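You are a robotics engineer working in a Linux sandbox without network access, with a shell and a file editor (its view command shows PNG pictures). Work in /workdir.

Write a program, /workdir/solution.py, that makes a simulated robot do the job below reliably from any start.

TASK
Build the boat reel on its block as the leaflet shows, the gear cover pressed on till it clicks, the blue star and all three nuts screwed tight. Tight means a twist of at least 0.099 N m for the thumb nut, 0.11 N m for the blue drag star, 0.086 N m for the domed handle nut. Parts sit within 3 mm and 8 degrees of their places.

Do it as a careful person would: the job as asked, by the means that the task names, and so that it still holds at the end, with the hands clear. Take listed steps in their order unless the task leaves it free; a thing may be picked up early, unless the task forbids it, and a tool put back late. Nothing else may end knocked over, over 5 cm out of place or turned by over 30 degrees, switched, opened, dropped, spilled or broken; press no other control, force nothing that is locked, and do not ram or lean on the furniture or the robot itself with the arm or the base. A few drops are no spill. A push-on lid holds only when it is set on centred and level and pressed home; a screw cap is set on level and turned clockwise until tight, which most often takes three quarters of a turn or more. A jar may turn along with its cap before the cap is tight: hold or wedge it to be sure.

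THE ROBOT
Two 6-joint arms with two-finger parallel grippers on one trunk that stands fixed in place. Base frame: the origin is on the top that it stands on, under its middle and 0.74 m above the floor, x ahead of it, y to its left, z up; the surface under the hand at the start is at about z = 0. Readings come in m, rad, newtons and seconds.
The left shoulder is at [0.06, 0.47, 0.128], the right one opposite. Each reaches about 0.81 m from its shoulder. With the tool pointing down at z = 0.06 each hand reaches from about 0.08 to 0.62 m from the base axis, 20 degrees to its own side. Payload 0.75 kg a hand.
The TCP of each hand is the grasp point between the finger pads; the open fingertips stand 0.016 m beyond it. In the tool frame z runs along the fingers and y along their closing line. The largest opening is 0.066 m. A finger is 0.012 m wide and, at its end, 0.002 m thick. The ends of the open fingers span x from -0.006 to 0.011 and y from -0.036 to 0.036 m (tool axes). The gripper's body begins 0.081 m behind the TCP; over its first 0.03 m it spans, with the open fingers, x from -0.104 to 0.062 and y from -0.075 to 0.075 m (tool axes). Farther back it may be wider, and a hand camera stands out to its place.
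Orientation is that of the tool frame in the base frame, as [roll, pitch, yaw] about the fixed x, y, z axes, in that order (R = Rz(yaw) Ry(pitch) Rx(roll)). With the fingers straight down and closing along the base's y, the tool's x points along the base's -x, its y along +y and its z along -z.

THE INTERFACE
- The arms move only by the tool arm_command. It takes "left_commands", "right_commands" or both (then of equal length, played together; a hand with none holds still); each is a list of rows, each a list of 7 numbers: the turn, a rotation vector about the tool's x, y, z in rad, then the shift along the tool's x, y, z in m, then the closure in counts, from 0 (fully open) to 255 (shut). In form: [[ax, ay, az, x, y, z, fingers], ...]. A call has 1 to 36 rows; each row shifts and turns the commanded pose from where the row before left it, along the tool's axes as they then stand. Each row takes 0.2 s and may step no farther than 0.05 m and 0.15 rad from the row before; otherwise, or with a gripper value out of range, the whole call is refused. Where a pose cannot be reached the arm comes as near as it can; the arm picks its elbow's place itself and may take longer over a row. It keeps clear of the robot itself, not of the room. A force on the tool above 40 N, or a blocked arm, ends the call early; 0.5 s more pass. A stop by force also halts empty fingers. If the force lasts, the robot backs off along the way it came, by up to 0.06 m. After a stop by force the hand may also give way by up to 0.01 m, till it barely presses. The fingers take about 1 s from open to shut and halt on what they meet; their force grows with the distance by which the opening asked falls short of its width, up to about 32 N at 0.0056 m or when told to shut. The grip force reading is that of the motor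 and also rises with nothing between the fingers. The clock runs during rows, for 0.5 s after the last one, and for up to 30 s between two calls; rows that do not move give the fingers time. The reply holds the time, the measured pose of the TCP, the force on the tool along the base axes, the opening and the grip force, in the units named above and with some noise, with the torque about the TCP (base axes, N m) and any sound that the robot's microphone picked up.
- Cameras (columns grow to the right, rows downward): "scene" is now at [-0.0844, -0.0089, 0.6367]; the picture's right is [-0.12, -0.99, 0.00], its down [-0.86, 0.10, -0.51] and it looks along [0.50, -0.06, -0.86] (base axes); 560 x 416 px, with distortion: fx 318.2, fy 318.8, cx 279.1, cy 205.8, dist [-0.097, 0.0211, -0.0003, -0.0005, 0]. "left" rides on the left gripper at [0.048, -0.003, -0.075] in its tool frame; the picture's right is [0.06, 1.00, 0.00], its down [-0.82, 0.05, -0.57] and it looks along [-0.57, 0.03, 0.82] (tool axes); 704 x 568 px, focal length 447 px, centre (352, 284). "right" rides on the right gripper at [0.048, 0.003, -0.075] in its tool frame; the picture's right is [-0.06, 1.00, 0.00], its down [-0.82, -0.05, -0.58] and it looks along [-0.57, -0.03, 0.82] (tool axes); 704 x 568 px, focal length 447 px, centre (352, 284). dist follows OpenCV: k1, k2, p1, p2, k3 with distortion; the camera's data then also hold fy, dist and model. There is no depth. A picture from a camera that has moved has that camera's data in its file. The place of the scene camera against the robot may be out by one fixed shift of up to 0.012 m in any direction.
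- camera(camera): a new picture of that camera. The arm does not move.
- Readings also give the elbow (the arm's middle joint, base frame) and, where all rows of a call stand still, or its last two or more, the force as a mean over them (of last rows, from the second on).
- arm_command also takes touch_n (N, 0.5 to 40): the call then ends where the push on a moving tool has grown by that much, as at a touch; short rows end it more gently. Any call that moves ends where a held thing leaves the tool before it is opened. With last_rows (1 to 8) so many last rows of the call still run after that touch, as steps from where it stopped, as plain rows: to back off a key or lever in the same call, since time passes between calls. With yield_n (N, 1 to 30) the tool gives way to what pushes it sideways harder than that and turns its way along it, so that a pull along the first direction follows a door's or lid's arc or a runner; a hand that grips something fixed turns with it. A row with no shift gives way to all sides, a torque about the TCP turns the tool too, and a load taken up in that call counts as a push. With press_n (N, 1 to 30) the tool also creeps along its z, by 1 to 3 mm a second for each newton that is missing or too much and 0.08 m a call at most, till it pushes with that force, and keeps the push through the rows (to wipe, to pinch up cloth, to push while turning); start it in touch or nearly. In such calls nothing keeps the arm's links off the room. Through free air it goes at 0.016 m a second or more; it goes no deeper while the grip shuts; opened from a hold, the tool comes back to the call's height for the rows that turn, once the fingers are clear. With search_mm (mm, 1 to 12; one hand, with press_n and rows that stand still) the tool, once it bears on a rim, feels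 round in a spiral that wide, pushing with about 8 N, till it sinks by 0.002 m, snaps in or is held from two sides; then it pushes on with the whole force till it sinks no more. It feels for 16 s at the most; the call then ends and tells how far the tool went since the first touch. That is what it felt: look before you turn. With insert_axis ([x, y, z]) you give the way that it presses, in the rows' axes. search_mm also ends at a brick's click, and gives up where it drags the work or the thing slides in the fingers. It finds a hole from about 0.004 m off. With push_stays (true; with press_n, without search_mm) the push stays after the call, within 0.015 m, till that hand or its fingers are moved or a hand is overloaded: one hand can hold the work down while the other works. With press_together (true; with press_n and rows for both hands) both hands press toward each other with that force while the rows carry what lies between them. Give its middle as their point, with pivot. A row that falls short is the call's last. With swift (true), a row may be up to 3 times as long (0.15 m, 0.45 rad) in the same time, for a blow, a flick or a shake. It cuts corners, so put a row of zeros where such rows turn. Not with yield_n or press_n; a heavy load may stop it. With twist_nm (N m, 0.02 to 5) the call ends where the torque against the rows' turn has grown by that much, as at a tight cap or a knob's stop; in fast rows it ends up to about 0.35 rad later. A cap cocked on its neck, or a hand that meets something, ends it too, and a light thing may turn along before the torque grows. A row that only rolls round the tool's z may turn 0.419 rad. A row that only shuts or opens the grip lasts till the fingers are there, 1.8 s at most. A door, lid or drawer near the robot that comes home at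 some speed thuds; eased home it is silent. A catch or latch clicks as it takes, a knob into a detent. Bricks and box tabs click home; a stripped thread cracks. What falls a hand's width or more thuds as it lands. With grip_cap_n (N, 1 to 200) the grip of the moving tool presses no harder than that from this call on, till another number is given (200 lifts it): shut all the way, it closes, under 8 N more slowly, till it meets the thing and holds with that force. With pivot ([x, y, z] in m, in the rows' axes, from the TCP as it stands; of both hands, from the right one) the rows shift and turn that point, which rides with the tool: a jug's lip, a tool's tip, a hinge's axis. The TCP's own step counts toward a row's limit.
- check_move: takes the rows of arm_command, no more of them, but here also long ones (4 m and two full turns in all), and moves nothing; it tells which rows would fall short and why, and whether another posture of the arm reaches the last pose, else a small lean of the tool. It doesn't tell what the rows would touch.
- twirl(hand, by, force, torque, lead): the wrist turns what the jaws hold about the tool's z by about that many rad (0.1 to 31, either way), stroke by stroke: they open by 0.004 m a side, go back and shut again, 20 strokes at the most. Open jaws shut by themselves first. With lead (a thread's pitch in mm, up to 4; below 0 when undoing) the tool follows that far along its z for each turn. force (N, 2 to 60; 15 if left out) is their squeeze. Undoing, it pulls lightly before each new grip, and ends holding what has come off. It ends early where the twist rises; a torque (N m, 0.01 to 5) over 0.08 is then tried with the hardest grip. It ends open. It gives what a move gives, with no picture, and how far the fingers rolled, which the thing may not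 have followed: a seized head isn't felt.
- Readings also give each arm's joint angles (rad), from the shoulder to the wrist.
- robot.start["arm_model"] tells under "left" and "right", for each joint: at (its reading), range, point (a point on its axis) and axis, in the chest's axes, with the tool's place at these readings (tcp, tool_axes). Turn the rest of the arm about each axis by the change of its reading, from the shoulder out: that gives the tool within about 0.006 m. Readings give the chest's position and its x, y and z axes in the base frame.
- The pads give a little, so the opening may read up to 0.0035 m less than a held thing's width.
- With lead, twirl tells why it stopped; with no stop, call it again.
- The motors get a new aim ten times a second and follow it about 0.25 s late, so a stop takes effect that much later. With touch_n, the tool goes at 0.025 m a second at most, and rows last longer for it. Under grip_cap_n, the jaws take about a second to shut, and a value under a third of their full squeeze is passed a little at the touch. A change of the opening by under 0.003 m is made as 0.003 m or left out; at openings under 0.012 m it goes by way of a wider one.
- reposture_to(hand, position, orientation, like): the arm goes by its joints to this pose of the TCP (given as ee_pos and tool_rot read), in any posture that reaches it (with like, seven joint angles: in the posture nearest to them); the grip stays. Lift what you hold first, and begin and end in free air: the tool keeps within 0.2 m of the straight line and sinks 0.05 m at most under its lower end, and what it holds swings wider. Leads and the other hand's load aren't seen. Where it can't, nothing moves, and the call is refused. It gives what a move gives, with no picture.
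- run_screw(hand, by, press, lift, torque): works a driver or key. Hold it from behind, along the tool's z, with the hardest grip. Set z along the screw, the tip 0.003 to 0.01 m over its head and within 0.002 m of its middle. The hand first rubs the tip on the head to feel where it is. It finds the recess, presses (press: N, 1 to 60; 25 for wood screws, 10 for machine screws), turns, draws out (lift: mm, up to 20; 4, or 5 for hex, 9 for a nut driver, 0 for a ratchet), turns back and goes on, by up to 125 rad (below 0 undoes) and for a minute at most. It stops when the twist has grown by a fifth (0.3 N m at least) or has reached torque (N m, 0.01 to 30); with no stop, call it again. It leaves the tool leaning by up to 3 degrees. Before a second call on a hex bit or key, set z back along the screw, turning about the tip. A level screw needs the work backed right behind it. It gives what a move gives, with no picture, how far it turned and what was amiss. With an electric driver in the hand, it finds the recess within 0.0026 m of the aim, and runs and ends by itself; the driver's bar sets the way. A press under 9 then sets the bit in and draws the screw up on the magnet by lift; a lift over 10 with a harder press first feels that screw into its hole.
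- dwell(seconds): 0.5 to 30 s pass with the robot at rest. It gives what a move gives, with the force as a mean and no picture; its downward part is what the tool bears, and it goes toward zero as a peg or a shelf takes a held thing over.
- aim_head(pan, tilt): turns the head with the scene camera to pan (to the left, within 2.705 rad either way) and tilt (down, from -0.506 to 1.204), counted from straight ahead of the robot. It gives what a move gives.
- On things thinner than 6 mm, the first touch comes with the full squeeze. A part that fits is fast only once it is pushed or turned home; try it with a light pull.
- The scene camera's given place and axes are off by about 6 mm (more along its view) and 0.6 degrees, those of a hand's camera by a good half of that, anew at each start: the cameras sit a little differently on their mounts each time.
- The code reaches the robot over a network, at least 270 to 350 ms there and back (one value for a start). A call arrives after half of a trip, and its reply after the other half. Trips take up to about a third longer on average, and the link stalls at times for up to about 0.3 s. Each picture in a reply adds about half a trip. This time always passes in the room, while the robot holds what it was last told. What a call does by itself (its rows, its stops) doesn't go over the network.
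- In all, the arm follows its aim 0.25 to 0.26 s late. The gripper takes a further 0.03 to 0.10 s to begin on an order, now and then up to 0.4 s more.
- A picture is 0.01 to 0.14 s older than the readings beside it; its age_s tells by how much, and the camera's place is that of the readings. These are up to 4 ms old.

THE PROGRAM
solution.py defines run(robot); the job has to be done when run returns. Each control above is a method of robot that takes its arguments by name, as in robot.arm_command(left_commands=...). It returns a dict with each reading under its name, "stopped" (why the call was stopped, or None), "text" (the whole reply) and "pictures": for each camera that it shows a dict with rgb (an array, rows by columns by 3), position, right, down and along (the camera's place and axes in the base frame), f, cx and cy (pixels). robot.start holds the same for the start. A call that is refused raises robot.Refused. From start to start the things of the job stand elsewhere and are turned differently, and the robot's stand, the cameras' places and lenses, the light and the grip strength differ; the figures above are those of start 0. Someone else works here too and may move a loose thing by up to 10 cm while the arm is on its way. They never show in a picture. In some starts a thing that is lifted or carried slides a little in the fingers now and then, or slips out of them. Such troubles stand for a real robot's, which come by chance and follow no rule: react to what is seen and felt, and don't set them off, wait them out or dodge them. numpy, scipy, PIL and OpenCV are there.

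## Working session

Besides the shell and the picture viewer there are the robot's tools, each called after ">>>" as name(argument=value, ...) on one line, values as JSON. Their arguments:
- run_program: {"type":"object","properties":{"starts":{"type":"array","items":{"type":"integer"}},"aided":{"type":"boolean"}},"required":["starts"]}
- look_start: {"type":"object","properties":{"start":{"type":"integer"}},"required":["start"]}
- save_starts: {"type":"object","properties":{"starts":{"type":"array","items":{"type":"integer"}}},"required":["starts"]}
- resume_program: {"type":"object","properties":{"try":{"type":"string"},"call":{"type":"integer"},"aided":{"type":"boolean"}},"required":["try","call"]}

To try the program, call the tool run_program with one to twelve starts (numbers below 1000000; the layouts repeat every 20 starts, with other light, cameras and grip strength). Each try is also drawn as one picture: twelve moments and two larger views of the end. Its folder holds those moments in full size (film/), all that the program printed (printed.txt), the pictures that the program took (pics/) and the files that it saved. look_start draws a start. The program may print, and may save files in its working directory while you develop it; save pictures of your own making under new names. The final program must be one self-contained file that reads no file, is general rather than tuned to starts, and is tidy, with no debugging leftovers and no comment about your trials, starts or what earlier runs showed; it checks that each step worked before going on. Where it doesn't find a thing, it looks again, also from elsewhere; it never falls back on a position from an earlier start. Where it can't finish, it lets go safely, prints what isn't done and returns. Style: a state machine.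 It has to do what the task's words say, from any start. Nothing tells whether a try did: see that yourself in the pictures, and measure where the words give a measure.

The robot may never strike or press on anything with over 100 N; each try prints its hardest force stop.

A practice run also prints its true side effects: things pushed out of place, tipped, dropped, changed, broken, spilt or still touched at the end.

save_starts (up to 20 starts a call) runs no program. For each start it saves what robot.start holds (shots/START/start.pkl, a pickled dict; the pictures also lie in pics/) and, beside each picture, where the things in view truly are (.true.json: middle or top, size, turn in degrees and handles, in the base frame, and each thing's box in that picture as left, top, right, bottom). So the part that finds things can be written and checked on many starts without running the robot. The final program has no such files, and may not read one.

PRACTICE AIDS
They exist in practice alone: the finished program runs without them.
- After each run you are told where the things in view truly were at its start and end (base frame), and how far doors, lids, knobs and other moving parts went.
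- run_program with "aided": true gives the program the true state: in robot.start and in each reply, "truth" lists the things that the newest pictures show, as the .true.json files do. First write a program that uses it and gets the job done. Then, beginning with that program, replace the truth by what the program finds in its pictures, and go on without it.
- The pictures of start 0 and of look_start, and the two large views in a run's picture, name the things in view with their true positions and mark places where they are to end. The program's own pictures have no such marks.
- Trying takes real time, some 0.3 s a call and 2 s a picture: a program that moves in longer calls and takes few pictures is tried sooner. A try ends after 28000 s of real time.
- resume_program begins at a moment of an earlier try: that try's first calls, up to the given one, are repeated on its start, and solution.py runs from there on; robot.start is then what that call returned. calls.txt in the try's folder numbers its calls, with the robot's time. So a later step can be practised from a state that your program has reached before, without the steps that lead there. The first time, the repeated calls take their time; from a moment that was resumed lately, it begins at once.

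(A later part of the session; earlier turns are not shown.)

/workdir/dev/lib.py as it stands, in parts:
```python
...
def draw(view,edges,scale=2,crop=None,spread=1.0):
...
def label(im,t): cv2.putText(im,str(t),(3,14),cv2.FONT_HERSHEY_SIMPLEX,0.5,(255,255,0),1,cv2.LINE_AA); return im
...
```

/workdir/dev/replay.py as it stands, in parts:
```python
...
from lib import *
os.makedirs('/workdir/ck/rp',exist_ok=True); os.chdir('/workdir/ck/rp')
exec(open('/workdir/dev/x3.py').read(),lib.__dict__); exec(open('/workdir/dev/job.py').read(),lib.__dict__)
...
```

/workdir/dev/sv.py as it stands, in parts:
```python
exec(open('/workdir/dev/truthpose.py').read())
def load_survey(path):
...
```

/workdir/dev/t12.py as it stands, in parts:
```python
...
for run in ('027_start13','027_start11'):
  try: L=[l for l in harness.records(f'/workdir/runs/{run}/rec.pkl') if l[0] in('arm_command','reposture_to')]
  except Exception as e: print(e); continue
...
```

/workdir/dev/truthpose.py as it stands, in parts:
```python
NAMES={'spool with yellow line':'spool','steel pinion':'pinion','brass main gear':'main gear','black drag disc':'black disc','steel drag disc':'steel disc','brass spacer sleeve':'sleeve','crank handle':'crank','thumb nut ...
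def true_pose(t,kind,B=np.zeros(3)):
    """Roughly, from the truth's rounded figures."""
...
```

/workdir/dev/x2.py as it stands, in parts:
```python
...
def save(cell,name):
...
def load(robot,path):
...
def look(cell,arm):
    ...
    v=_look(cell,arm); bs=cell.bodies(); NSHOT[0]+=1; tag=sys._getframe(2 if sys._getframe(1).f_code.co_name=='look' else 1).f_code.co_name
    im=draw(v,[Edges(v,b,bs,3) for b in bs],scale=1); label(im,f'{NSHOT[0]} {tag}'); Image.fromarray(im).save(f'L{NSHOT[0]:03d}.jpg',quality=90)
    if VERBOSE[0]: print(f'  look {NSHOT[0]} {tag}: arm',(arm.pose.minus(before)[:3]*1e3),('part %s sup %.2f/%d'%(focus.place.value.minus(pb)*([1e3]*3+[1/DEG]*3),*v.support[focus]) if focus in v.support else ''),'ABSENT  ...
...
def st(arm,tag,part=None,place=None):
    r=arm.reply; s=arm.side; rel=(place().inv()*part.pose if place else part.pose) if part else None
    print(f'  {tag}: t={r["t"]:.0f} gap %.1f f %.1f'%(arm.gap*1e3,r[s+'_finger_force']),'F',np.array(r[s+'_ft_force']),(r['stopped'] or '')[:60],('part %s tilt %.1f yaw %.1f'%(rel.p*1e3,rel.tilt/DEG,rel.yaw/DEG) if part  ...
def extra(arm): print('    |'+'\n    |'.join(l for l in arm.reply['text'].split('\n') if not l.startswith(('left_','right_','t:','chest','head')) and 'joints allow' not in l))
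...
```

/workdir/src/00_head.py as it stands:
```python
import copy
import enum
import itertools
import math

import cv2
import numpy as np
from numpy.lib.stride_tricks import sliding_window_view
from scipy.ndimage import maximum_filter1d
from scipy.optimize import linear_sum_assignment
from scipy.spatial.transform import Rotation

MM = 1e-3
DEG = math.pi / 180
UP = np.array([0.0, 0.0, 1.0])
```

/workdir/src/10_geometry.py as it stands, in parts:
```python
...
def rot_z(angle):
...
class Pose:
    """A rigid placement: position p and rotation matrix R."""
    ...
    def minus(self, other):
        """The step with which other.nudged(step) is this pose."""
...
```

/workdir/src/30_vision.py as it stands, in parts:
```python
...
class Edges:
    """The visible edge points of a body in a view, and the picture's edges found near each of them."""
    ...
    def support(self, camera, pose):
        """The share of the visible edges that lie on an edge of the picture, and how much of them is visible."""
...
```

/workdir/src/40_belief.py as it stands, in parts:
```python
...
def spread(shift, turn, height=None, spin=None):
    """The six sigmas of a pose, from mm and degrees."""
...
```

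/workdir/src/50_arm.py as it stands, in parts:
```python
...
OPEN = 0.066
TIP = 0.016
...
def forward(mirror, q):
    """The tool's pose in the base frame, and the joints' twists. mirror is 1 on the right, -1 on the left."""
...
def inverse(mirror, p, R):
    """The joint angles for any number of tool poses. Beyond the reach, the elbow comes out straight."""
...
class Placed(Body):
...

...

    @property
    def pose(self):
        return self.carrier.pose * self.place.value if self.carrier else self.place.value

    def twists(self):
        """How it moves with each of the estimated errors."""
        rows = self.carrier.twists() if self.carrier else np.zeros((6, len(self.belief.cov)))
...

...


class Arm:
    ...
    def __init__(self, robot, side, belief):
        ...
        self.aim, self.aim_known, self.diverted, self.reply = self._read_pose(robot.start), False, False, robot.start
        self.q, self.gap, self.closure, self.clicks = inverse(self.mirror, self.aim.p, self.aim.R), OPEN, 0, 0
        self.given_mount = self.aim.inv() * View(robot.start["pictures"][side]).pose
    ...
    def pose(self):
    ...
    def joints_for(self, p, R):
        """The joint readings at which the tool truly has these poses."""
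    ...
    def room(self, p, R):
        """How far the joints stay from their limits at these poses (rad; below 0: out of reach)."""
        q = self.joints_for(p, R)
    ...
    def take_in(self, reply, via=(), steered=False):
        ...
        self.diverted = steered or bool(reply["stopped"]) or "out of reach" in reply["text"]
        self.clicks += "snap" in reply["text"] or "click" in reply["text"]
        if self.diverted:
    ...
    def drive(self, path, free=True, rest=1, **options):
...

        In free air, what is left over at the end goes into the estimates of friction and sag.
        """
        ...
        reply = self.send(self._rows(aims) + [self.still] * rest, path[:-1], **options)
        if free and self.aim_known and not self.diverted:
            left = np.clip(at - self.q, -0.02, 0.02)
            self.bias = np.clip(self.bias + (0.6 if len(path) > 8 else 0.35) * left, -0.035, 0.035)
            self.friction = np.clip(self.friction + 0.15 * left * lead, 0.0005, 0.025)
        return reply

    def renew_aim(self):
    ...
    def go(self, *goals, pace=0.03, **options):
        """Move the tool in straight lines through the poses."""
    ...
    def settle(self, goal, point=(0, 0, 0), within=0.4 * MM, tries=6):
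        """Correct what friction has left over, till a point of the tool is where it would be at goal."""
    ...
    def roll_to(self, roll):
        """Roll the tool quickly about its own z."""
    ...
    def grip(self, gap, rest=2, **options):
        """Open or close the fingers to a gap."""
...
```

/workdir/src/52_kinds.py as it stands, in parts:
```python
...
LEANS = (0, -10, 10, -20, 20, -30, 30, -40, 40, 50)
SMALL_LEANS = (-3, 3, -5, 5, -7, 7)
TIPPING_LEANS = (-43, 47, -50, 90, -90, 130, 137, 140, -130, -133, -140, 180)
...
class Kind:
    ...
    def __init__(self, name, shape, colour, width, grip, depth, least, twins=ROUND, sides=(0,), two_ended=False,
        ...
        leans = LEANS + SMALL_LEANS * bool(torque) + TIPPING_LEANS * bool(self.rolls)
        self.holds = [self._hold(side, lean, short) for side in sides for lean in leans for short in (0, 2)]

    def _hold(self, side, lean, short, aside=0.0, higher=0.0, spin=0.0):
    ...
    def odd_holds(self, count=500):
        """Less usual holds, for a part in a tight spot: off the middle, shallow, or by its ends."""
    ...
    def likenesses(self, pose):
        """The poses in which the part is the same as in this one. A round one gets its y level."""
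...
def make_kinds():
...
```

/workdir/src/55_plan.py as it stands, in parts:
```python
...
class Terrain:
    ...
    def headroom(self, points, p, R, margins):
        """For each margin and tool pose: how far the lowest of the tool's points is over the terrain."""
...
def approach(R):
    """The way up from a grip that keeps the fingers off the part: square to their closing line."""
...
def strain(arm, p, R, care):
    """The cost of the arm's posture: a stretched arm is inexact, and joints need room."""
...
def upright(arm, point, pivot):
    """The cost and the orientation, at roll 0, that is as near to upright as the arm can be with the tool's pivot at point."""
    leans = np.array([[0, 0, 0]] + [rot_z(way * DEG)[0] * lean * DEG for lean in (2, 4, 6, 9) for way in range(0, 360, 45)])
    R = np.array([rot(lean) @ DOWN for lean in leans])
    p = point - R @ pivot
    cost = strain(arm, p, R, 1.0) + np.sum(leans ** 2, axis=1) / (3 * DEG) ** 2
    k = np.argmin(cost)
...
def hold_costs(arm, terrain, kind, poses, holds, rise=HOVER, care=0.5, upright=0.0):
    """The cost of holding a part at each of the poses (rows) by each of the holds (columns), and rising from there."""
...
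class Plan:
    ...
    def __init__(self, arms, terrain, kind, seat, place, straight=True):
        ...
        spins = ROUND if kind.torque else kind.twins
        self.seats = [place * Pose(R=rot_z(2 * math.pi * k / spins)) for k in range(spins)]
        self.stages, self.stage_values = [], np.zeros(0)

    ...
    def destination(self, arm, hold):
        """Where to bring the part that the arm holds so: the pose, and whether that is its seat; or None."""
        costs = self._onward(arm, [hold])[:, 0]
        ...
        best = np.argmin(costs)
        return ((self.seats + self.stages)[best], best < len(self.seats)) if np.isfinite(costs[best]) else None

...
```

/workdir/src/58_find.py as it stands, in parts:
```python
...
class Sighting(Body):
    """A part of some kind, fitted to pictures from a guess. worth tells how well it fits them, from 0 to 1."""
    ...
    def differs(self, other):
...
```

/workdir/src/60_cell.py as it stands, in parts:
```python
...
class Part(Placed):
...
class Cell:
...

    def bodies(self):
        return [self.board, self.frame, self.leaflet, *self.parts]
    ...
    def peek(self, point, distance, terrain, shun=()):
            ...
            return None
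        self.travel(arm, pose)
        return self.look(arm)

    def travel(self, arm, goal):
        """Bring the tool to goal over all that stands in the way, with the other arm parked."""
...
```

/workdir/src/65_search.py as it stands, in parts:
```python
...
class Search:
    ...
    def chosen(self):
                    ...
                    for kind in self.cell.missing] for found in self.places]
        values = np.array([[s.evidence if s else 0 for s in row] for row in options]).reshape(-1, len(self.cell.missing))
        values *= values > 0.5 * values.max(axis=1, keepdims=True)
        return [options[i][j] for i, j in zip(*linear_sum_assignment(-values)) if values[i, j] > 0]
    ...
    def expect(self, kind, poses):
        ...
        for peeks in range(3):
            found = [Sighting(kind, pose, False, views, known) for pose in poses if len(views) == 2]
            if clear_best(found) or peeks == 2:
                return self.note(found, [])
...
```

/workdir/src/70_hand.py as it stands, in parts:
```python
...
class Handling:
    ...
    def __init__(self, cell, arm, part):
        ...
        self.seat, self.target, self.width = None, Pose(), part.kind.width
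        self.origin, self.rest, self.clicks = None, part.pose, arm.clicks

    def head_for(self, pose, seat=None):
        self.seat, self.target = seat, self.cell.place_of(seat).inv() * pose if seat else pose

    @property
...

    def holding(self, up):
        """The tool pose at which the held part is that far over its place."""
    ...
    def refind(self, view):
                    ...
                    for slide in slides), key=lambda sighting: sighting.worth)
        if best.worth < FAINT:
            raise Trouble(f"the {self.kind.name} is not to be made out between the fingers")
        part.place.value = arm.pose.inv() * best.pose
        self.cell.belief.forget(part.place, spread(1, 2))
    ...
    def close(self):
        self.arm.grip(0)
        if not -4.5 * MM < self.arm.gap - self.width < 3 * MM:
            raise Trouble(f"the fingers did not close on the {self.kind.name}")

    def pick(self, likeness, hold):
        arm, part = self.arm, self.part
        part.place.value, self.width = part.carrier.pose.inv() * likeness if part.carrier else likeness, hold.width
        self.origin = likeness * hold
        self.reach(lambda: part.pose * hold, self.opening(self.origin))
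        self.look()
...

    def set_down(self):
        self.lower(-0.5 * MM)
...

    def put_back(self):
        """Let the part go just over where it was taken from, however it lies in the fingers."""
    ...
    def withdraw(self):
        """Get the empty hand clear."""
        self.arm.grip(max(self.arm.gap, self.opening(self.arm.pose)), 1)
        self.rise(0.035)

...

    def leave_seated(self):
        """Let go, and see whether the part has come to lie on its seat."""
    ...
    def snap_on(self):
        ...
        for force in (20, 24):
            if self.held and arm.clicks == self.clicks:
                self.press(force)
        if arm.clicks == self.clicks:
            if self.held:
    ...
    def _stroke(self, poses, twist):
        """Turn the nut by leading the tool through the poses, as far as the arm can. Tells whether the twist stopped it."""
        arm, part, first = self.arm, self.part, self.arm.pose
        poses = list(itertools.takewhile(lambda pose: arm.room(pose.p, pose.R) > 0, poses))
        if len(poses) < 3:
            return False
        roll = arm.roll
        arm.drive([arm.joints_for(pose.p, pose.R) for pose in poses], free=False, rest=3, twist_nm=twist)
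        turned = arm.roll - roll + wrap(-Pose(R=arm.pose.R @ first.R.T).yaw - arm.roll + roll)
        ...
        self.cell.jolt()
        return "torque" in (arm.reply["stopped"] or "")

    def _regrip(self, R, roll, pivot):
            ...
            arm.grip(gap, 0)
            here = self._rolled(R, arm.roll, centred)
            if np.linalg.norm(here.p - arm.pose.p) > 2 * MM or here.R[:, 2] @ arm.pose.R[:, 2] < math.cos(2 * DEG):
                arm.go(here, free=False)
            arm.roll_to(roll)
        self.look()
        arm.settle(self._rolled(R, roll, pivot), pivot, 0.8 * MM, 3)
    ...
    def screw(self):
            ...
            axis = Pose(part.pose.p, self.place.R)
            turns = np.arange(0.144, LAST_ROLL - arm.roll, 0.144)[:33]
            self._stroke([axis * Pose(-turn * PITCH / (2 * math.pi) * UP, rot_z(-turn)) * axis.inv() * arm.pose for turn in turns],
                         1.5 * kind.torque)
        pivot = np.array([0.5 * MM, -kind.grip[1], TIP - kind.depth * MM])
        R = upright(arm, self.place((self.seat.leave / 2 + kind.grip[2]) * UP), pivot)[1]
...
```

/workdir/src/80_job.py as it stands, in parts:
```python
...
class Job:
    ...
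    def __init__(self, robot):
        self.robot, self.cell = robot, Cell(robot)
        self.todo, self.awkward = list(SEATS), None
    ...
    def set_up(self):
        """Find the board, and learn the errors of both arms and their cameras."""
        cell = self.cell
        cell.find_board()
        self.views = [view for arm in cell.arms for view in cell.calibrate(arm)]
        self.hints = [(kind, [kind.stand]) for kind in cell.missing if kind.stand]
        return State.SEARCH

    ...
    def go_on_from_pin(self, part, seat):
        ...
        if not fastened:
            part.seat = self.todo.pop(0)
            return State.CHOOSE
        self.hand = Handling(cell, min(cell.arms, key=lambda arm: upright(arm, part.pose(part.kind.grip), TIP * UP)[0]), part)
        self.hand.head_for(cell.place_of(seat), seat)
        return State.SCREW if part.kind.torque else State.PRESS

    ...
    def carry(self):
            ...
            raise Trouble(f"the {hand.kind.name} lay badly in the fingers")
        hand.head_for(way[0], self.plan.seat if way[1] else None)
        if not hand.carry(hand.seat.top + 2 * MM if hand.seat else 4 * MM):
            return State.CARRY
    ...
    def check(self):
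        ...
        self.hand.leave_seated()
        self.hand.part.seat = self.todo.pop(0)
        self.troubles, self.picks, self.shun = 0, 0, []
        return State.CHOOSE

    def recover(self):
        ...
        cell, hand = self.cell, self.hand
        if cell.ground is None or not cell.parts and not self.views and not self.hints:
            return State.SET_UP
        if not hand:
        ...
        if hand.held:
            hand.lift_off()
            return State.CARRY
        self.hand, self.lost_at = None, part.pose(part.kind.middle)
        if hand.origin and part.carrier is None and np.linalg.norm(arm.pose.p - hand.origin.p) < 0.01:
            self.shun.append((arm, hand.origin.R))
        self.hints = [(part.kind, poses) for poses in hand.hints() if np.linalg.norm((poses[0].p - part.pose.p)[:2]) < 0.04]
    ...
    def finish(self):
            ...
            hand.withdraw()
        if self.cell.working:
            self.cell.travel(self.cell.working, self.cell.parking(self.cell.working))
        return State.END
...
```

```bash
cd /workdir; python - <<'E'
def sub(p,a,b,n=1):
    s=open(p).read(); assert a in s,(p,a); open(p,'w').write(s.replace(a,b) if n==0 else s.replace(a,b,n))
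H='src/70_hand.py'; J='src/80_job.py'; A='src/50_arm.py'; S='src/65_search.py'; C='src/60_cell.py'; P='src/55_plan.py'
sub(H,'''        self.origin, self.rest, self.clicks = None, part.pose, arm.clicks

    def head_for(self, pose, seat=None):
        self.seat, self.target = seat, self.cell.place_of(seat).inv() * pose if seat else pose
''','''        self.origin, self.rest, self.puzzles = None, part.pose, 0
''')
sub(H,'''    def holding(self, up):''','''    @property
    def firm(self):
        """Whether the fingers are shut across the part as they should be."""
        return -4.5 * MM < self.arm.gap - self.width < 3 * MM and self.puzzles < 2

    def holding(self, up):''')
sub(H,'''        if best.worth < FAINT:
''','''        if best.worth < FAINT:
            self.puzzles += 1
''')
sub(H,"        if not -4.5 * MM < self.arm.gap - self.width < 3 * MM:\n","        if not self.firm:\n")
sub(H,'''        part.place.value, self.width = part.carrier.pose.inv() * likeness if part.carrier else likeness, hold.width
        self.origin = likeness * hold
''','''        part.place.value, self.width, self.origin = likeness, hold.width, likeness * hold
''')
sub(H,'''        """Get the empty hand clear."""
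        self.arm.grip(max(self.arm.gap, self.opening(self.arm.pose)), 1)
''','''        """Get the hand clear of whatever it has shut on."""
        if self.arm.closure == 255:
            self.arm.grip(self.arm.gap + 8 * MM, 1)
''')
sub(H,'if self.held and arm.clicks == self.clicks:','if self.held and not self.cell.clicked:')
sub(H,'if arm.clicks == self.clicks:','if not self.cell.clicked:',0)
sub(H,'''        """Turn the nut by leading the tool through the poses, as far as the arm can. Tells whether the twist stopped it."""
        arm, part, first = self.arm, self.part, self.arm.pose
        poses = list(itertools.takewhile(lambda pose: arm.room(pose.p, pose.R) > 0, poses))
        if len(poses) < 3:
            return False
        roll = arm.roll
''','''        """Turn the nut by leading the tool through the poses. Tells whether the twist stopped it."""
        arm, part, first, roll = self.arm, self.part, self.arm.pose, self.arm.roll
''')
sub(H,'''        return "torque" in (arm.reply["stopped"] or "")
''','''        if "torque" not in (arm.reply["stopped"] or "torque"):
            raise Trouble(f"the stroke with the {self.kind.name} was cut short")
        return bool(arm.reply["stopped"])
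''')
sub(H,'''            here = self._rolled(R, arm.roll, centred)
            if np.linalg.norm(here.p - arm.pose.p) > 2 * MM or here.R[:, 2] @ arm.pose.R[:, 2] < math.cos(2 * DEG):
                arm.go(here, free=False)
            arm.roll_to(roll)
''','''            if abs(roll - arm.roll) > 0.3:
                arm.settle(self._rolled(R, arm.roll, centred), centred, 1.5 * MM, 1)
                arm.roll_to(roll)
''')
sub(H,'''            turns = np.arange(0.144, LAST_ROLL - arm.roll, 0.144)[:33]
            self._stroke([axis * Pose(-turn * PITCH / (2 * math.pi) * UP, rot_z(-turn)) * axis.inv() * arm.pose for turn in turns],
                         1.5 * kind.torque)
''','''            poses = (axis * Pose(-turn * PITCH / (2 * math.pi) * UP, rot_z(-turn)) * axis.inv() * arm.pose
                     for turn in np.arange(0.144, LONG_STROKE, 0.144))
            poses = list(itertools.takewhile(lambda pose: arm.room(pose.p, pose.R) > 0.01, poses))
            if len(poses) > 2:
                self._stroke(poses, 1.5 * kind.torque)
''')
sub(A,'self.q, self.gap, self.closure, self.clicks = inverse(self.mirror, self.aim.p, self.aim.R), OPEN, 0, 0','self.q, self.gap, self.closure, self.clicked = inverse(self.mirror, self.aim.p, self.aim.R), OPEN, 0, False')
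sub(A,'''        self.clicks += "snap" in reply["text"] or "click" in reply["text"]''','''        self.clicked |= bool(re.search("heard:.*(snap|click)", reply["text"]))''')
sub('src/00_head.py','import math\n','import math\nimport re\n')
sub(A,'''        In free air, what is left over at the end goes into the estimates of friction and sag.''','''        In free air, what is left over at the end goes into the estimates of friction and sag, or of the aim.''')
sub(A,'''        if free and self.aim_known and not self.diverted:
            left = np.clip(at - self.q, -0.02, 0.02)
''','''        left = np.clip(at - self.q, -0.02, 0.02)
        if free and not self.diverted and not self.aim_known:
            self.aim = forward(self.mirror, inverse(self.mirror, self.aim.p, self.aim.R) - 0.6 * left)[0]
        elif free and not self.diverted:
''')
sub(P,'''        self.seats = [place * Pose(R=rot_z(2 * math.pi * k / spins)) for k in range(spins)]
''','''        self.spins = [Pose(R=rot_z(2 * math.pi * k / spins)) for k in range(spins)]
        self.seats = [place * spin for spin in self.spins]
''')
sub(P,'''"""Where to bring the part that the arm holds so: the pose, and whether that is its seat; or None."""''','''"""Where to bring the part that the arm holds so: its seat and its turn there, or no seat and a pose; or None."""''')
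sub(P,'''        return ((self.seats + self.stages)[best], best < len(self.seats)) if np.isfinite(costs[best]) else None''','''        return (self.seat if best < len(self.seats) else None, (self.spins + self.stages)[best]) if np.isfinite(costs[best]) else None''')
sub(J,"        hand.head_for(way[0], self.plan.seat if way[1] else None)\n","        hand.seat, hand.target = way\n")
sub(J,"        self.hand.head_for(cell.place_of(seat), seat)\n","        self.hand.seat = seat\n")
sub(J,"self.robot, self.cell = robot, Cell(robot)","self.robot, self.cell = robot, None")
sub(J,'''        cell = self.cell
        cell.find_board()''','''        cell = Cell(self.robot)
        cell.find_board()''')
sub(J,'''        self.hints = [(kind, [kind.stand]) for kind in cell.missing if kind.stand]
''','''        self.cell, self.hints = cell, [(kind, [kind.stand]) for kind in cell.missing if kind.stand]
''')
sub(J,"        if cell.ground is None or not cell.parts and not self.views and not self.hints:\n","        if not cell:\n")
sub(J,"        if self.cell.working:\n","        if self.cell and self.cell.working:\n")
sub(J,'''            part.seat = self.todo.pop(0)
            return State.CHOOSE
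''','''            return self.mounted(part)
''')
sub(J,'''        self.hand.part.seat = self.todo.pop(0)
        self.troubles, self.picks, self.shun = 0, 0, []
        return State.CHOOSE
''','''        return self.mounted(self.hand.part)

    def mounted(self, part):
        part.seat = self.todo.pop(0)
        self.troubles, self.picks, self.shun = 0, 0, []
        for arm in self.cell.arms:
            arm.clicked = False
        return State.CHOOSE
''')
sub(J,'''            hand.lift_off()
            return State.CARRY
''','''            hand.lift_off()
            if hand.firm:
                return State.CARRY
            hand.put_back()
''')
sub(C,'''    def bodies(self):''','''    @property
    def clicked(self):
        return any(arm.clicked for arm in self.arms)

    def bodies(self):''')
sub(C,'''        self.travel(arm, pose)
        return self.look(arm)''','''        self.travel(arm, pose)
        if arm.closure:
            arm.grip(OPEN, 0)
        return self.look(arm)''')
sub(S,".reshape(-1, len(self.cell.missing))",".reshape(len(options), len(self.cell.missing))")
sub(S,"values.max(axis=1, keepdims=True)","values.max(axis=1, keepdims=True, initial=0)")
sub(S,'''            found = [Sighting(kind, pose, False, views, known) for pose in poses if len(views) == 2]
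''','''            fits = [(Sighting(kind, pose, self.near is not None, views, known), pose) for pose in poses if len(views) == 2]
            found = [sighting for sighting, pose in fits if abs(sighting.pose.p[2] - pose.p[2]) < SEATED]
''')
E
cat > dev/x3.py <<'E'
exec(open('/workdir/dev/truthpose.py').read())
import time
def true_things(cell):
    T=cell.robot.camera(camera='scene').get('truth')
    if T is None: return []
    T=T['things'] if isinstance(T,dict) else T
    if not hasattr(cell,'B'):
        D=[t for t in T if t['name']=='steel drag disc']
        if not D: return []
        cell.B=np.array(D[0]['centre'])*[1,1,0]-[.085,0,0]
    return [dict(t,centre=np.array(t['centre'])-cell.B) for t in T]
NSHOT=[0]; JOB=[None]
def now(cell): return max(a.reply['t'] for a in cell.arms)
def kn(p): return p.kind.name if hasattr(p,'kind') else 'leaflet'
_look=Cell.look
def look(cell,arm):
    h=JOB[0].hand if JOB[0] else None; focus=h.part if h and h.part in cell.parts else None; before=arm.pose; pb=focus.place.value if focus else None
    v=_look(cell,arm); bs=cell.bodies(); NSHOT[0]+=1; v.n=NSHOT[0]; tag=sys._getframe(2 if sys._getframe(1).f_code.co_name=='look' else 1).f_code.co_name
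    im=draw(v,[Edges(v,b,bs,3) for b in ([cell.frame,focus] if focus else bs)],scale=1); label(im,f'{NSHOT[0]} {tag}'); Image.fromarray(im).save(f'L{NSHOT[0]:03d}.jpg',quality=85)
    print(f'    look {NSHOT[0]} {tag} {arm.side[0]}: arm',(arm.pose.minus(before)[:3]*1e3).round(1),('%s %s %s sup %.2f/%d'%('held' if focus.carrier is arm else 'free',kn(focus).replace(' ','_'),(focus.place.value.minus(pb)*([1e3]*3+[1/DEG]*3)).round(1),*v.support[focus]) if focus in v.support else ''),'frame %.2f/%d'%v.support[cell.frame],'ABSENT '+str(['%s %.2f/%d'%(kn(p),*v.support[p]) for p in v.absent]) if v.absent else '')
    return v
Cell.look=look
def show(s): return '%s@%s t%.0f w%.2f e%.1f'%(s.kind.name,(s.middle*1e3).round(),s.pose.tilt/DEG,s.worth,s.evidence)
_note=Search.note
def snote(self,found,views):
    top=sorted(found,key=lambda s:-s.evidence); top=top[:1]+[s for s in top if s.differs(top[0])][:1]
    print('  note t=%.0f look %d:'%(now(self.cell),NSHOT[0]),sys._getframe(1).f_code.co_name,*[show(s)+' |' for s in top],(self.examined[-1][0]*1e3).round() if not top and self.examined else ''); _note(self,found,views)
Search.note=snote
def compare(cell):
    for t in true_things(cell):
        if t['name'] in NAMES:
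            P=[p for p in cell.parts if p.kind.name==NAMES[t['name']]]
            if not P: print('  CMP MISSING',t['name'],t['centre']*1e3,t['tilt']); continue
            p=min(P,key=lambda p:np.linalg.norm(p.pose(p.kind.middle)-t['centre'])); d=(p.pose(p.kind.middle)-t['centre'])*1e3
            if np.linalg.norm(d)>3.5 or (abs(p.pose.tilt-t['tilt'])>.1 and not p.kind.two_ended): print('  CMP OFF',t['name'],t['centre']*1e3,d.round(1),round(p.pose.tilt/DEG),round(t['tilt']/DEG))
def hnote(h,tag):
    arm=h.arm; r=arm.reply; s=arm.side; rel=h.offset
    print(f'  {tag}: t={r["t"]:.0f} gap %.1f'%(arm.gap*1e3),'Mz %.2f'%r[s+'_moment'][2],'Fz %.0f'%r[s+'_ft_force'][2],'part %s tilt %.1f yaw %.1f'%((rel.p*1e3).round(1),rel.tilt/DEG,rel.yaw/DEG),'tip',(h.place.inv()(arm.pose(TIP*UP))*1e3).round(1),'lean %.0f roll %.2f'%(math.acos(-arm.pose.R[2,2])/DEG,arm.roll),(r['stopped'] or '')[:70],*[l for l in r['text'].split('\n') if 'heard' in l or 'out of reach' in l])
def noted(name):
    f=getattr(Handling,name)
    def g(h,*a,**k):
        try: return f(h,*a,**k)
        finally: hnote(h,name+' '+' '.join('%.1f'%(x*1e3 if abs(x)<1 else x) for x in a if isinstance(x,(int,float))))
    setattr(Handling,name,g)
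for _n in ('close','pick','carry','centre','lower','press','_stroke','refind','leave_seated','set_down','put_back'): noted(_n)
def stated(name):
    f=getattr(Job,name)
    def g(j):
        JOB[0]=j; h=j.hand
        if name in('search','choose') and j.cell and getattr(j.robot,'n',0):
            j.saved_n=j.robot.n+getattr(j,'n0',0); j.saved_state=name; j.saved_shot=NSHOT[0]; j.plan=None; g0=j.cell.ground; j.cell.ground=None; vs=j.views
            pickle.dump(j,open(f'ck{j.saved_n}.pkl','wb')); j.cell.ground=g0
        print(f'{name.upper()} {h.kind.name+" "+h.arm.side if h and name!="choose" else j.todo[0].kind if j.todo else ""} t={now(j.cell) if j.cell else 0:.0f} call {getattr(j.robot,"n",0)+getattr(j,"n0",0)} cpu {time.process_time():.0f} real {time.time()-T0:.0f}'+(f' cost {j.plan.cost:.1f} from {(h.part.pose.p*1e3).round()} tilt {h.part.pose.tilt/DEG:.0f}' if name=='pick' else '')+(' | '+str(h.arm.reply['stopped']) if name=='recover' and h else ''))
        r=f(j)
        if name=='search': print('  missing',[k.name for k in j.cell.missing]); compare(j.cell)
        return r
    setattr(Job,name,g)
for _n in State:
    if _n is not State.END: stated(_n.name.lower())
T0=time.time()
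def resume(robot,path):
    j=pickle.load(open(glob.glob('/workdir/runs/'+path+'.pkl')[0],'rb')); j.robot=j.cell.robot=robot; j.n0=j.saved_n; NSHOT[0]=j.saved_shot; j.cell.map_ground()
    for a in j.cell.arms: a.robot=robot
    K=make_kinds()
    for k in j.cell.kinds.values(): k.__dict__.update({a:b for a,b in K[k.name].__dict__.items()})
    for p in j.cell.parts: p.shape=p.kind.shape
    j.todo=list(SEATS[len(SEATS)-len(j.todo):]); j.set_up=lambda:State[j.saved_state.upper()]
    Job.__getstate__=lambda s:{k:v for k,v in s.__dict__.items() if k!='set_up'}
    j.run()
E
cat > dev/job.py <<'E'
def job(robot):
    try: run(robot)
    except Exception:
        import traceback; traceback.print_exc()
E
cat > dev/t_plan.py <<'E'
import sys,time; sys.path.insert(0,'/workdir/dev'); sys.path.insert(0,'/workdir/tools')
from lib import *; import lib
from truth import things
exec(open('/workdir/dev/truthpose.py').read())
class R0: start=pickle.load(open('/workdir/shots/0/start.pkl','rb'))
def make(s,seed):
    rng=np.random.default_rng(seed); T=things(s); B=np.array([t for t in T if t['name']=='steel drag disc'][0]['centre'])*[1,1,0]-[.085,0,0]
    cell=Cell(R0); cell.base=Pose(-B)
    for a in cell.arms: a.base.value=cell.base; a.offsets.value=rng.normal(size=6)*np.array([1.3,1,1.2,3,1.8,3])*DEG
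    l=([t for t in T if 'leaflet' in t['name']]+[dict(centre=B+[.289,0,0],yaw=-90)])[0]; cell.leaflet.place.value=Pose((np.array(l['centre'])-B-[.0965,0,0])*[1,1,0],rot_z((l['yaw']+90)*DEG)); cell.map_ground()
    for t in T:
        if t['name'] in NAMES: k=cell.kinds[NAMES[t['name']]]; cell.parts.append(Part(cell.belief,k,true_pose(t,k,B),spread(1,1))); cell.missing.remove(k)
    return cell
def trial(s,seed):
    job=Job(R0); job.cell=cell=make(s,seed); out=[]; txt=''
    while job.todo:
        seat=job.todo[0]
        try: job.choose()
        except Trouble as e:
            out.append('!! %s %s'%(e,[(p.pose.p*1e3).round() for p in job.loose(seat)])); part=(job.loose(seat)+[None])[0]
            if not part: job.todo.pop(0); continue
            part.place.value=cell.place_of(seat); job.mounted(part); continue
        arm,like,hold=job.grasp; part=job.hand.part; d=job.plan.destination(arm,hold); lean=lambda P:round(math.acos(-(P*hold).R[2,2])/DEG)
        dest=cell.place_of(d[0])*d[1] if d[0] else d[1]
        txt+=' %s%d>%d[%.0f]'%(arm.side[0],lean(like),lean(dest),job.plan.cost); part.place.value=dest
        if not job.plan.straight: out.append('EARLY '+part.kind.name+txt); txt=''; continue
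        if d[0]:
            if part.kind.torque: c,R=upright(arm,dest(.01*UP),np.array([0,0,.011])); txt+=' u%.0f'%(math.acos(-R[2,2])/DEG)
            out+=[seat.kind.split()[0][:5]+txt]*bool(txt.count('>')!=1 or job.plan.cost>6 or part.kind.torque and lean(dest)>3); txt=''; job.mounted(part)
    print(s,' | '.join(out),flush=True)
if __name__=='__main__':
    t0=time.time()
    for s in eval(sys.argv[1]): trial(s,s+int(sys.argv[2]))
    print(time.time()-t0)
E
cd dev; export OMP_NUM_THREADS=1; (python t_plan.py "range(10)" 0 > ../ck/p1.txt 2>&1 & python t_plan.py "range(10,20)" 0 > ../ck/p2.txt 2>&1; wait); cat ../ck/p1.txt ../ck/p2.txt
```

```text
0 domed r5>5[2] u0
1 thumb l50>40[9] l0>0[0] u0
2 
3 EARLY domed nut r30>30[8] | thumb r30>30[6] l0>0[0] u0 | thumb l53>37[21] l40>50[8] l0>0[0] u0 | drag r5>5[2] u6 | domed r5>5[2] u6
4 EARLY domed nut r43>43[12] | !! there is no way to take the thumb nut [array([183.,  40.,  16.])]
5 
6 thumb l29>29[20] l40>50[8] l0>0[0] u0 | gear r26>40[6] l0>0[0]
7 thumb l10>10[7] l5>5[2] u6 | sleev r8>8[15] l43>47[8]
8 !! there is no way to take the thumb nut [array([-181.,  223.,   16.])] | drag r5>5[5] u6 | domed r5>5[5] u6
9 thumb l7>7[4] u9
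20.1375675201416
10 thumb l50>40[12] l5>5[2] u6
11 thumb l5>5[2] u6 | domed r7>7[5] u0
12 thumb l0>0[18] l40>50[10] l5>5[2] u6
13 sleev r3>3[7] | domed r7>7[4] u0
14 thumb l20>20[5] l0>0[0] u0
15 thumb l20>20[6] l0>0[0] u0 | thumb l13>13[14] u9
16 spool l20>20[5] r10>10[0] | thumb l7>7[3] u9
17 thumb l5>5[4] u0
18 thumb l30>30[9] l7>7[3] u6
19 thumb l0>0[13] l43>47[8] l0>0[0] u0
15.458483695983887
```

```bash
cd /workdir/dev; export OMP_NUM_THREADS=1; cat > t13.py <<'E'
from t_plan import *
for s in (3,9,15,16,11,19,0):
    cell=make(s,s); 
    for arm in cell.arms:
      out=[]
      for seat in (SEATS[2],SEATS[3],SEATS[10],SEATS[12]):
        p=cell.place_of(seat)([0,0,.012])+[0,0,.011]; q=arm.joints_for(p,DOWN); out.append('room %.2f bend %.2f q4 %.2f'%(arm.room(p,DOWN),q[2],q[4]))
      print(s,arm.side[0],*out,sep=' | ')
import json
print(R0.start['arm_model']['left'].keys() if isinstance(R0.start['arm_model']['left'],dict) else '', [j['range'] for j in R0.start['arm_model']['left']['joints']])
for s in (4,8):
    cell=make(s,s); print(s,cell.base.p,cell.leaflet.pose.p,cell.leaflet.pose.yaw/DEG)
    for p in cell.parts: print('   ',p.kind.name,(p.pose.p*1e3).round(),round(p.pose.tilt/DEG)) if not p.kind.stand else 0
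E
python t13.py
```

```text
3 | l | room 0.11 bend 1.36 q4 1.37 | room 0.01 bend 1.42 q4 1.35 | room 0.04 bend 1.02 q4 1.57 | room 0.04 bend 0.96 q4 1.63
3 | r | room -0.01 bend 1.10 q4 1.46 | room -0.10 bend 1.18 q4 1.43 | room -0.03 bend 1.35 q4 1.44 | room -0.03 bend 1.30 q4 1.49
9 | l | room 0.04 bend 1.41 q4 1.32 | room -0.05 bend 1.47 q4 1.30 | room -0.03 bend 1.06 q4 1.52 | room -0.03 bend 1.01 q4 1.58
9 | r | room 0.04 bend 1.10 q4 1.53 | room -0.04 bend 1.17 q4 1.50 | room 0.02 bend 1.34 q4 1.51 | room 0.02 bend 1.29 q4 1.56
15 | l | room 0.03 bend 1.36 q4 1.34 | room -0.06 bend 1.42 q4 1.32 | room -0.04 bend 1.02 q4 1.54 | room -0.04 bend 0.96 q4 1.60
15 | r | room -0.00 bend 1.10 q4 1.45 | room -0.09 bend 1.17 q4 1.42 | room -0.02 bend 1.34 q4 1.42 | room -0.02 bend 1.30 q4 1.47
16 | l | room 0.05 bend 1.35 q4 1.30 | room -0.05 bend 1.41 q4 1.28 | room -0.02 bend 1.00 q4 1.50 | room -0.02 bend 0.95 q4 1.56
16 | r | room 0.04 bend 1.12 q4 1.47 | room -0.04 bend 1.19 q4 1.44 | room 0.03 bend 1.36 q4 1.44 | room 0.03 bend 1.31 q4 1.49
11 | l | room 0.06 bend 1.34 q4 1.37 | room -0.03 bend 1.41 q4 1.34 | room -0.01 bend 1.00 q4 1.57 | room -0.01 bend 0.95 q4 1.62
11 | r | room 0.04 bend 1.07 q4 1.42 | room -0.04 bend 1.14 q4 1.39 | room 0.03 bend 1.31 q4 1.39 | room 0.03 bend 1.27 q4 1.44
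19 | l | room 0.24 bend 1.12 q4 1.43 | room 0.16 bend 1.25 q4 1.38 | room 0.16 bend 0.72 q4 1.67 | room 0.16 bend 0.64 q4 1.73
19 | r | room 0.22 bend 0.76 q4 1.63 | room 0.15 bend 0.93 q4 1.56 | room 0.22 bend 1.10 q4 1.55 | room 0.22 bend 1.05 q4 1.60
0 | l | room 0.12 bend 0.93 q4 1.55 | room 0.04 bend 1.04 q4 1.50 | room -0.27 bend 0.18 q4 1.96 | room -0.27 bend 0.18 q4 1.98
0 | r | room 0.19 bend 1.30 q4 1.41 | room 0.10 bend 1.39 q4 1.38 | room 0.19 bend 1.50 q4 1.41 | room 0.19 bend 1.46 q4 1.46Traceback (most recent call last):
  File "/workdir/dev/t13.py", line 10, in <module>
    print(R0.start['arm_model']['left'].keys() if isinstance(R0.start['arm_model']['left'],dict) else '', [j['range'] for j in R0.start['arm_model']['left']['joints']])
                                                                                                                               ~~~~~~~~~~~~~~~~~~~~~~~~~~~~~^^^^^^^^^^
KeyError: 'joints'
```

>>> look_start(start=4)

```text
t: 0.0
left_ee_pos: [0.2854, 0.3065, 0.3505]
left_tool_rot: [3.133, -0.009, 3.142]
left_ft_force: [-0.3, -0.3, 0.1]
left_moment: [-0.04, -0.02, 0.01]
left_finger_gap: 0.0659
left_finger_force: 0.0
left_joint angles: [0.628, -0.182, 0.0, 1.354, 0.0, 1.981, 0.627]
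left_elbow: [0.0633, 0.467, 0.4339]
right_ee_pos: [0.3953, -0.47, 0.2032]
right_tool_rot: [-3.14, -0.014, -3.141]
right_ft_force: [0.5, 0.8, 0.1]
right_moment: [0.03, -0.05, 0.0]
right_finger_gap: 0.0659
right_finger_force: 0.1
right_joint angles: [0.002, -0.066, 0.0, 1.731, -0.002, 1.492, 0.0]
right_elbow: [0.1, -0.4702, 0.4309]
chest position: [0.0001, 0.0001, 0.128]
chest axes: [[1.0, 0.0, 0.0], [0.0, 1.0, 0.0], [0.0, 0.0, 1.0]]
head pan, tilt: [0.127, 0.983]
pictures: runs/031_start4/pics/000_scene.png, runs/031_start4/pics/000_right.png, runs/031_start4/pics/000_left.png
```

```bash
cd /workdir/dev; export OMP_NUM_THREADS=1; cat > t13.py <<'E'
from t_plan import *; import harness
print([j['range'] for j in R0.start['arm_model']['left']] if isinstance(R0.start['arm_model']['left'],list) else {k:(v if k not in('point','axis') else '') for k,v in R0.start['arm_model']['left'].items()})
for f in sorted(glob.glob('/workdir/runs/030*/found.pkl')+glob.glob('/workdir/runs/027*/s3.pkl')):
    cell=pickle.load(open(f,'rb'))
    for arm in cell.arms:
      out=[]
      for seat in (SEATS[2],SEATS[3],SEATS[10],SEATS[12]):
        p=cell.place_of(seat)([0,0,.012])+[0,0,.011]; q=arm.joints_for(p,DOWN); out.append('room %.3f bend %.2f'%(arm.room(p,DOWN),q[2]))
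      print(f[14:26],arm.side[0],*out,(arm.offsets.value/DEG).round(1),sep=' | ')
for s in (4,8):
    cell=make(s,s); print(s,cell.base.p,cell.leaflet.pose.p,cell.leaflet.pose.yaw/DEG)
    for p in cell.parts: print('   ',p.kind.name,(p.pose.p*1e3).round(),round(p.pose.tilt/DEG)) if not p.kind.stand else 0
E
python t13.py | cut -c1-900
```

```text
{'at': [0.91752, 0.3454, 0.0, 1.08455, -0.00035, 1.7277, 0.91124], 'range': [[-3.05433, 3.05433], [-1.81514, 1.22173], [0.0, 0.0], [0.03491, 3.10669], [-3.05433, 3.05433], [-1.8326, 2.19911], [-3.05433, 3.05433]], 'point': '', 'axis': '', 'slides': [False, False, False, False, False, False, False], 'tcp': [0.3345, 0.1116, 0.1045], 'tool_axes': [[-0.9999, 0.0052, 0.0089], [0.0054, 0.9999, 0.013], [-0.0088, 0.0131, -0.9999]]}
027_start11/ | l | room 0.063 bend 1.36 | room -0.028 bend 1.42 | room -0.007 bend 1.02 | room -0.007 bend 0.96 | [ 0.8 -0.  -0.2  0.2 -0.7 -2.8]
027_start11/ | r | room 0.064 bend 1.09 | room -0.019 bend 1.17 | room 0.049 bend 1.33 | room 0.048 bend 1.29 | [ 1.7  0.  -0.6 -2.4 -2.5  0.8]
027_start13/ | l | room 0.051 bend 1.34 | room -0.040 bend 1.40 | room -0.019 bend 0.98 | room -0.019 bend 0.92 | [-0.8  0.   0.1  3.4 -1.4 -0.3]
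027_start13/ | r | room 0.043 bend 1.08 | room -0.040 bend 1.16 | room 0.028 bend 1.33 | room 0.028 bend 1.28 | [ 0.4  0.3  0.4 -1.2 -0.8 -1. ]
030_start0/f | l | room 0.117 bend 0.92 | room 0.039 bend 1.03 | room -0.248 bend 0.20 | room -0.248 bend 0.20 | [-0.6  0.3 -0.4  1.8 -1.2 -1.4]
030_start0/f | r | room 0.156 bend 1.27 | room 0.071 bend 1.37 | room 0.155 bend 1.48 | room 0.154 bend 1.44 | [ 0.  -0.3 -0.5  1.7 -1.2  2.4]
030_start12/ | l | room 0.034 bend 1.38 | room -0.058 bend 1.43 | room -0.034 bend 1.03 | room -0.034 bend 0.97 | [-0.6  0.1 -0.1  0.8  3.   1. ]
030_start12/ | r | room 0.036 bend 1.11 | room -0.049 bend 1.18 | room 0.018 bend 1.34 | room 0.018 bend 1.30 | [ 0.8  0.  -0.2 -2.1  1.1 -2.8]
030_start3/f | l | room 0.044 bend 1.37 | room -0.048 bend 1.43 | room -0.025 bend 1.02 | room -0.025 bend 0.97 | [-0.1 -0.3  0.   0.6  1.4  8.5]
030_start3/f | r | room 0.042 bend 1.09 | room -0.042 bend 1.16 | room 0.026 bend 1.33 | room 0.026 bend 1.29 | [ 0.6  0.2  0.  -0.7 -0.6  0. ]
030_start4/f | l | room 0.045 bend 1.37 | room -0.047 bend 1.43 | room -0.024 bend 1.02 | room -0.025 bend 0.96 | [-0.1 -0.5  0.1  1.4  0.6 -4. ]
030_start4/f | r | room 0.035 bend 1.08 | room -0.049 bend 1.15 | room 0.020 bend 1.33 | room 0.020 bend 1.28 | [-0.2  0.3 -0.7  1.7 -1.4 -1.7]
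030_start6/f | l | room 0.090 bend 1.59 | room -0.010 bend 1.65 | room 0.010 bend 1.31 | room 0.011 bend 1.27 | [-0.1 -0.   0.1  2.4 -1.1  1. ]
030_start6/f | r | room 0.006 bend 0.62 | room -0.071 bend 0.75 | room -0.012 bend 1.03 | room -0.012 bend 0.97 | [ 0.4  0.1 -0.5 -0.1  0.7 -3.3]
030_start7/f | l | room 0.042 bend 1.35 | room -0.048 bend 1.41 | room -0.028 bend 0.99 | room -0.028 bend 0.94 | [-0.5 -0.1 -0.5  4.3 -0.4  1.8]
030_start7/f | r | room 0.066 bend 1.13 | room -0.019 bend 1.20 | room 0.049 bend 1.36 | room 0.049 bend 1.32 | [ 2.6  0.5  0.4 -7.   1.3 -2.8]
4 [-0.24 -0.   -0.  ] [0.19 0.   0.  ] 0.0
    spool [-178.  232.    0.] 0
    pinion [122. 102.  14.] 0
    sleeve [-145.  150.   14.] 0
    thumb nut [-30. 321.   0.] 0
    thumb nut [183.  40.  16.] 180
    gear cover [ -66. -273.   14.] 25
    domed nut [-149.  -26.   14.] 0
8 [-0.24 -0.05 -0.  ] [ 0.18 -0.    0.  ] 1.0
    spool [-195. -172.    0.] 0
    pinion [ 15. 100.  14.] 0
    sleeve [-126. -245.   14.] 0
    thumb nut [126.  52.  14.] 0
    thumb nut [-181.  223.   16.] 180
    gear cover [ 135. -188.   14.] 0
    domed nut [   8. -165.   14.] 0
```

View /workdir/runs/031_start4/pics/000_scene.png

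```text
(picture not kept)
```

```bash
cd /workdir/dev; export OMP_NUM_THREADS=1; cat > t13.py <<'E'
from t_plan import *; import harness
for s in (4,8):
    cell=make(s,s); part=[p for p in cell.parts if p.pose.tilt>3][0]; k=part.kind; ter=cell.terrain(part); L=k.likenesses(part.pose); holds=k.odd_holds(3000)
    print(part.pose.p,cell.leaflet.pose.p*1e3)
    for arm in cell.arms:
        P=[l*h for l in L for h in holds]; p=np.array([x.p for x in P]); R=np.array([x.R for x in P]); lean=np.arccos(-R[:,2,2])
        ok=(lean<54*DEG)&(abs(R[:,2,1])<.48); p,R,lean=p[ok],R[ok],lean[ok]
        r=(arm.room(p,R)>.004)&(arm.room(p+HOVER*approach(R),R)>.004); p,R,lean=p[r],R[r],lean[r]
        if not len(p): print(s,arm.side,'none'); continue
        f=ter.headroom(k.fingers,p,R,(1,))[0]; h=ter.headroom(HAND_POINTS,p,R,(6,))[0]
        print(s,arm.side,ok.sum(),r.sum(),'fingers ok',(f>.9e-3).sum(),'hand ok',(h>4e-3).sum(),'both',((f>.9e-3)&(h>4e-3)).sum(),'best finger given hand',f[h>4e-3].max(initial=-1)*1e3,'best hand given finger',h[f>.9e-3].max(initial=-1)*1e3)
        c=hold_costs(arm,ter,k,L,holds); print(c.min(),np.isfinite(c).sum())
E
python t13.py | cut -c1-900
```

```text
[0.18 0.04 0.02] [192.5   0.    0. ]
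4 left 10320 6220 fingers ok 877 hand ok 1187 both 426 best finger given hand 5.2297807 best hand given finger 47.78332
0.28696493717615834 426
4 right 10320 2738 fingers ok 391 hand ok 723 both 279 best finger given hand 5.2297807 best hand given finger 47.78332
1.0937838378732363 279
[-0.18  0.22  0.02] [183.5  -3.    0. ]
8 left 10320 1275 fingers ok 599 hand ok 797 both 526 best finger given hand 5.2297807 best hand given finger 60.131424
0.26445479540134526 526
8 right none
```

```bash
cd /workdir; python - <<'E'
def sub(p,a,b,n=1):
    s=open(p).read(); assert a in s,(p,a); open(p,'w').write(s.replace(a,b) if n==0 else s.replace(a,b,n))
sub('src/52_kinds.py','''        self.holds = [self._hold(side, lean, short) for side in sides for lean in leans for short in (0, 2)]''','''        self.holds = [self._hold(side, lean, short, higher=(self.middle - self.grip)[2] / MM * (abs(lean) > 60))
                      for side in sides for lean in leans for short in (0, 2)]''')
sub('src/52_kinds.py','SMALL_LEANS = (-3, 3, -5, 5, -7, 7)','SMALL_LEANS = (-3, 3, -5, 5, -7, 7, -8.5, 8.5)')
sub('src/55_plan.py','''for lean in (2, 4, 6, 9) for way in range(0, 360, 45)])''','''for lean in np.arange(1, 12) for way in range(0, 360, 30)])''')
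sub('src/55_plan.py','''    cost = strain(arm, p, R, 1.0) + np.sum(leans ** 2, axis=1) / (3 * DEG) ** 2''','''    cost = strain(arm, p, R, 1.0) + 50 * (arm.room(p, R) < 0.01) + np.sum(leans ** 2, axis=1) / (3 * DEG) ** 2''')
E
cd dev; export OMP_NUM_THREADS=1; (python t_plan.py "range(10)" 0 > ../ck/p1.txt 2>&1 & python t_plan.py "range(10,20)" 0 > ../ck/p2.txt 2>&1; wait); cat ../ck/p1.txt ../ck/p2.txt
```

```text
0 domed r5>5[2] u0
1 thumb l50>40[9] l0>0[0] u0
2 
3 EARLY domed nut r30>30[8] | thumb r30>30[6] l0>0[0] u0 | thumb l50>40[17] l40>50[8] l0>0[0] u0 | drag r5>5[2] u6 | domed r5>5[2] u6
4 EARLY domed nut r43>43[12] | thumb l40>40[35] l40>50[26] l0>0[16] l40>50[12] l7>7[3] u8
5 
6 thumb l29>29[20] l40>50[8] l0>0[0] u0 | gear r26>40[6] l0>0[0]
7 thumb l10>10[7] l5>5[2] u6 | sleev r8>8[15] l43>47[8]
8 thumb l40>40[34] r50>40[26] r0>0[16] r40>50[12] l7>7[3] u7 | drag r5>5[5] u7 | domed r5>5[5] u7
9 thumb l7>7[4] u8
14.523175477981567
10 thumb l50>40[12] l5>5[2] u5
11 thumb l5>5[2] u6 | domed r7>7[5] u0
12 thumb l0>0[16] l40>50[10] l5>5[2] u6
13 sleev r3>3[7] | domed r7>7[4] u0
14 thumb l20>20[5] l0>0[0] u1
15 thumb l20>20[6] l0>0[0] u0 | thumb l15>15[13] l9>9[5] u10
16 spool l20>20[5] r10>10[0] | thumb l7>7[3] u8
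17 thumb l5>5[4] u1
18 thumb l30>30[9] l7>7[3] u7
19 thumb l0>0[15] l43>47[8] l0>0[0] u0
12.915011167526245
```

```bash
cd /workdir/dev; export OMP_NUM_THREADS=1; cat > t_fake.py <<'E'
"""Smoke test of the job's logic with an ideal robot and no pictures."""
from t_plan import *; import lib
os.makedirs('/workdir/ck/rp',exist_ok=True); os.chdir('/workdir/ck/rp')
rng=np.random.default_rng(int(sys.argv[2])); P_TROUBLE=float(sys.argv[3])
class Fake:
    start=R0.start
    class Refused(Exception): pass
    def __init__(s): s.t=0; s.pose={k:Pose(s.start[k+'_ee_pos'],Rotation.from_euler('xyz',s.start[k+'_tool_rot']).as_matrix()) for k in('left','right')}; s.gap=dict(left=.066,right=.066); s.turned=0; s.lost=False; s.calls=0
    def reply(s,stopped=None,text=''):
        r=dict(s.start,t=s.t,stopped=stopped,text=text); s.calls+=1
        for k,p in s.pose.items(): r[k+'_ee_pos']=p.p; r[k+'_tool_rot']=Rotation.from_matrix(p.R).as_euler('xyz'); r[k+'_finger_gap']=s.gap[k]
        return r
    def reposture_to(s,hand,position,orientation,like): s.pose[hand]=Pose(position,Rotation.from_euler('xyz',orientation).as_matrix()); s.t+=1; return s.reply()
    def arm_command(s,left_commands=None,right_commands=None,twist_nm=None,press_n=None,**kw):
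        k='left' if left_commands else 'right'; rows=left_commands or right_commands; assert len(rows)<=36; s.t+=.9; h=job.hand
        for r in rows:
            assert np.linalg.norm(r[:3])<=(.15 if any(r[:2]+r[3:6]) else .419) and np.linalg.norm(r[3:6])<=.05,r
            s.pose[k]=s.pose[k]*Pose(r[3:6],rot(r[:3])); s.t+=.2
            if r[6]<255: s.lost=False
            s.gap[k]=.066*(1-r[6]/255) if r[6]<255 else 0 if s.lost else h.width-.001
            if twist_nm:
                s.turned+=r[2]
                if s.turned>36: return s.reply('the torque grew')
        if h and h.part.carrier in job.cell.arms and not s.lost and rng.random()<P_TROUBLE: s.lost=True; return s.reply('the held thing left the tool')
        return s.reply(text='heard: snap' if press_n and press_n>25 else '')
class V: pass
def look(cell,arm):
    v=V(); v.support={b:(.9,30) for b in cell.bodies()}; v.absent=[]; robot.t+=.6; return v
Cell.look=look
LOST=[]; _lose=Cell.lose
def lose(cell,p): _lose(cell,p); LOST.append((p.kind,job.lastrest))
Cell.lose=lose
def search(j):
    for k,pose in LOST: j.cell.parts.append(Part(j.cell.belief,k,pose,spread(1,1))); j.cell.missing.remove(k)
    LOST.clear(); return State.CHOOSE
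Job.search=search; Job.set_up=lambda j:State.CHOOSE
_m=Job.mounted
def mounted(j,p): print(p.kind.name,'t=%.0f calls %d'%(robot.t,robot.calls)); robot.turned=0; return _m(j,p)
Job.mounted=mounted
_p=Job.pick
def pick(j): j.lastrest=j.hand.part.pose; return _p(j)
Job.pick=pick
robot=Fake(); job=Job(robot); job.cell=make(int(sys.argv[1]),1); job.cell.robot=robot
for a in job.cell.arms: a.robot=robot; a.friction[:]=0.0005
job.cell.working=job.cell.arms[0]
job.run(); print(time.process_time())
E
python t_fake.py 4 0 0 2>&1 | tail -22 & python t_fake.py 7 1 0.02 > ../ck/p2.txt 2>&1; wait; tail -25 ../ck/p2.txt
```

```text
spool t=93 calls 28
side plate t=137 calls 42
thumb nut t=324 calls 107
thumb nut t=628 calls 212
main gear t=675 calls 228
pinion t=724 calls 243
black disc t=770 calls 258
steel disc t=824 calls 274
gear cover t=903 calls 298
sleeve t=959 calls 315
drag star t=1179 calls 394
crank t=1221 calls 408
domed nut t=1409 calls 479
The reel is built.
6.65975829
spool t=43 calls 14
side plate t=87 calls 28
thumb nut t=268 calls 92
thumb nut t=492 calls 174
main gear t=539 calls 190
pinion t=577 calls 203
black disc t=623 calls 218
FIT: the move with the steel disc was cut short
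steel disc t=719 calls 251
gear cover t=796 calls 275
sleeve t=886 calls 303
drag star t=1103 calls 383
crank t=1144 calls 397
domed nut t=1339 calls 468
The reel is built.
5.443588201
```

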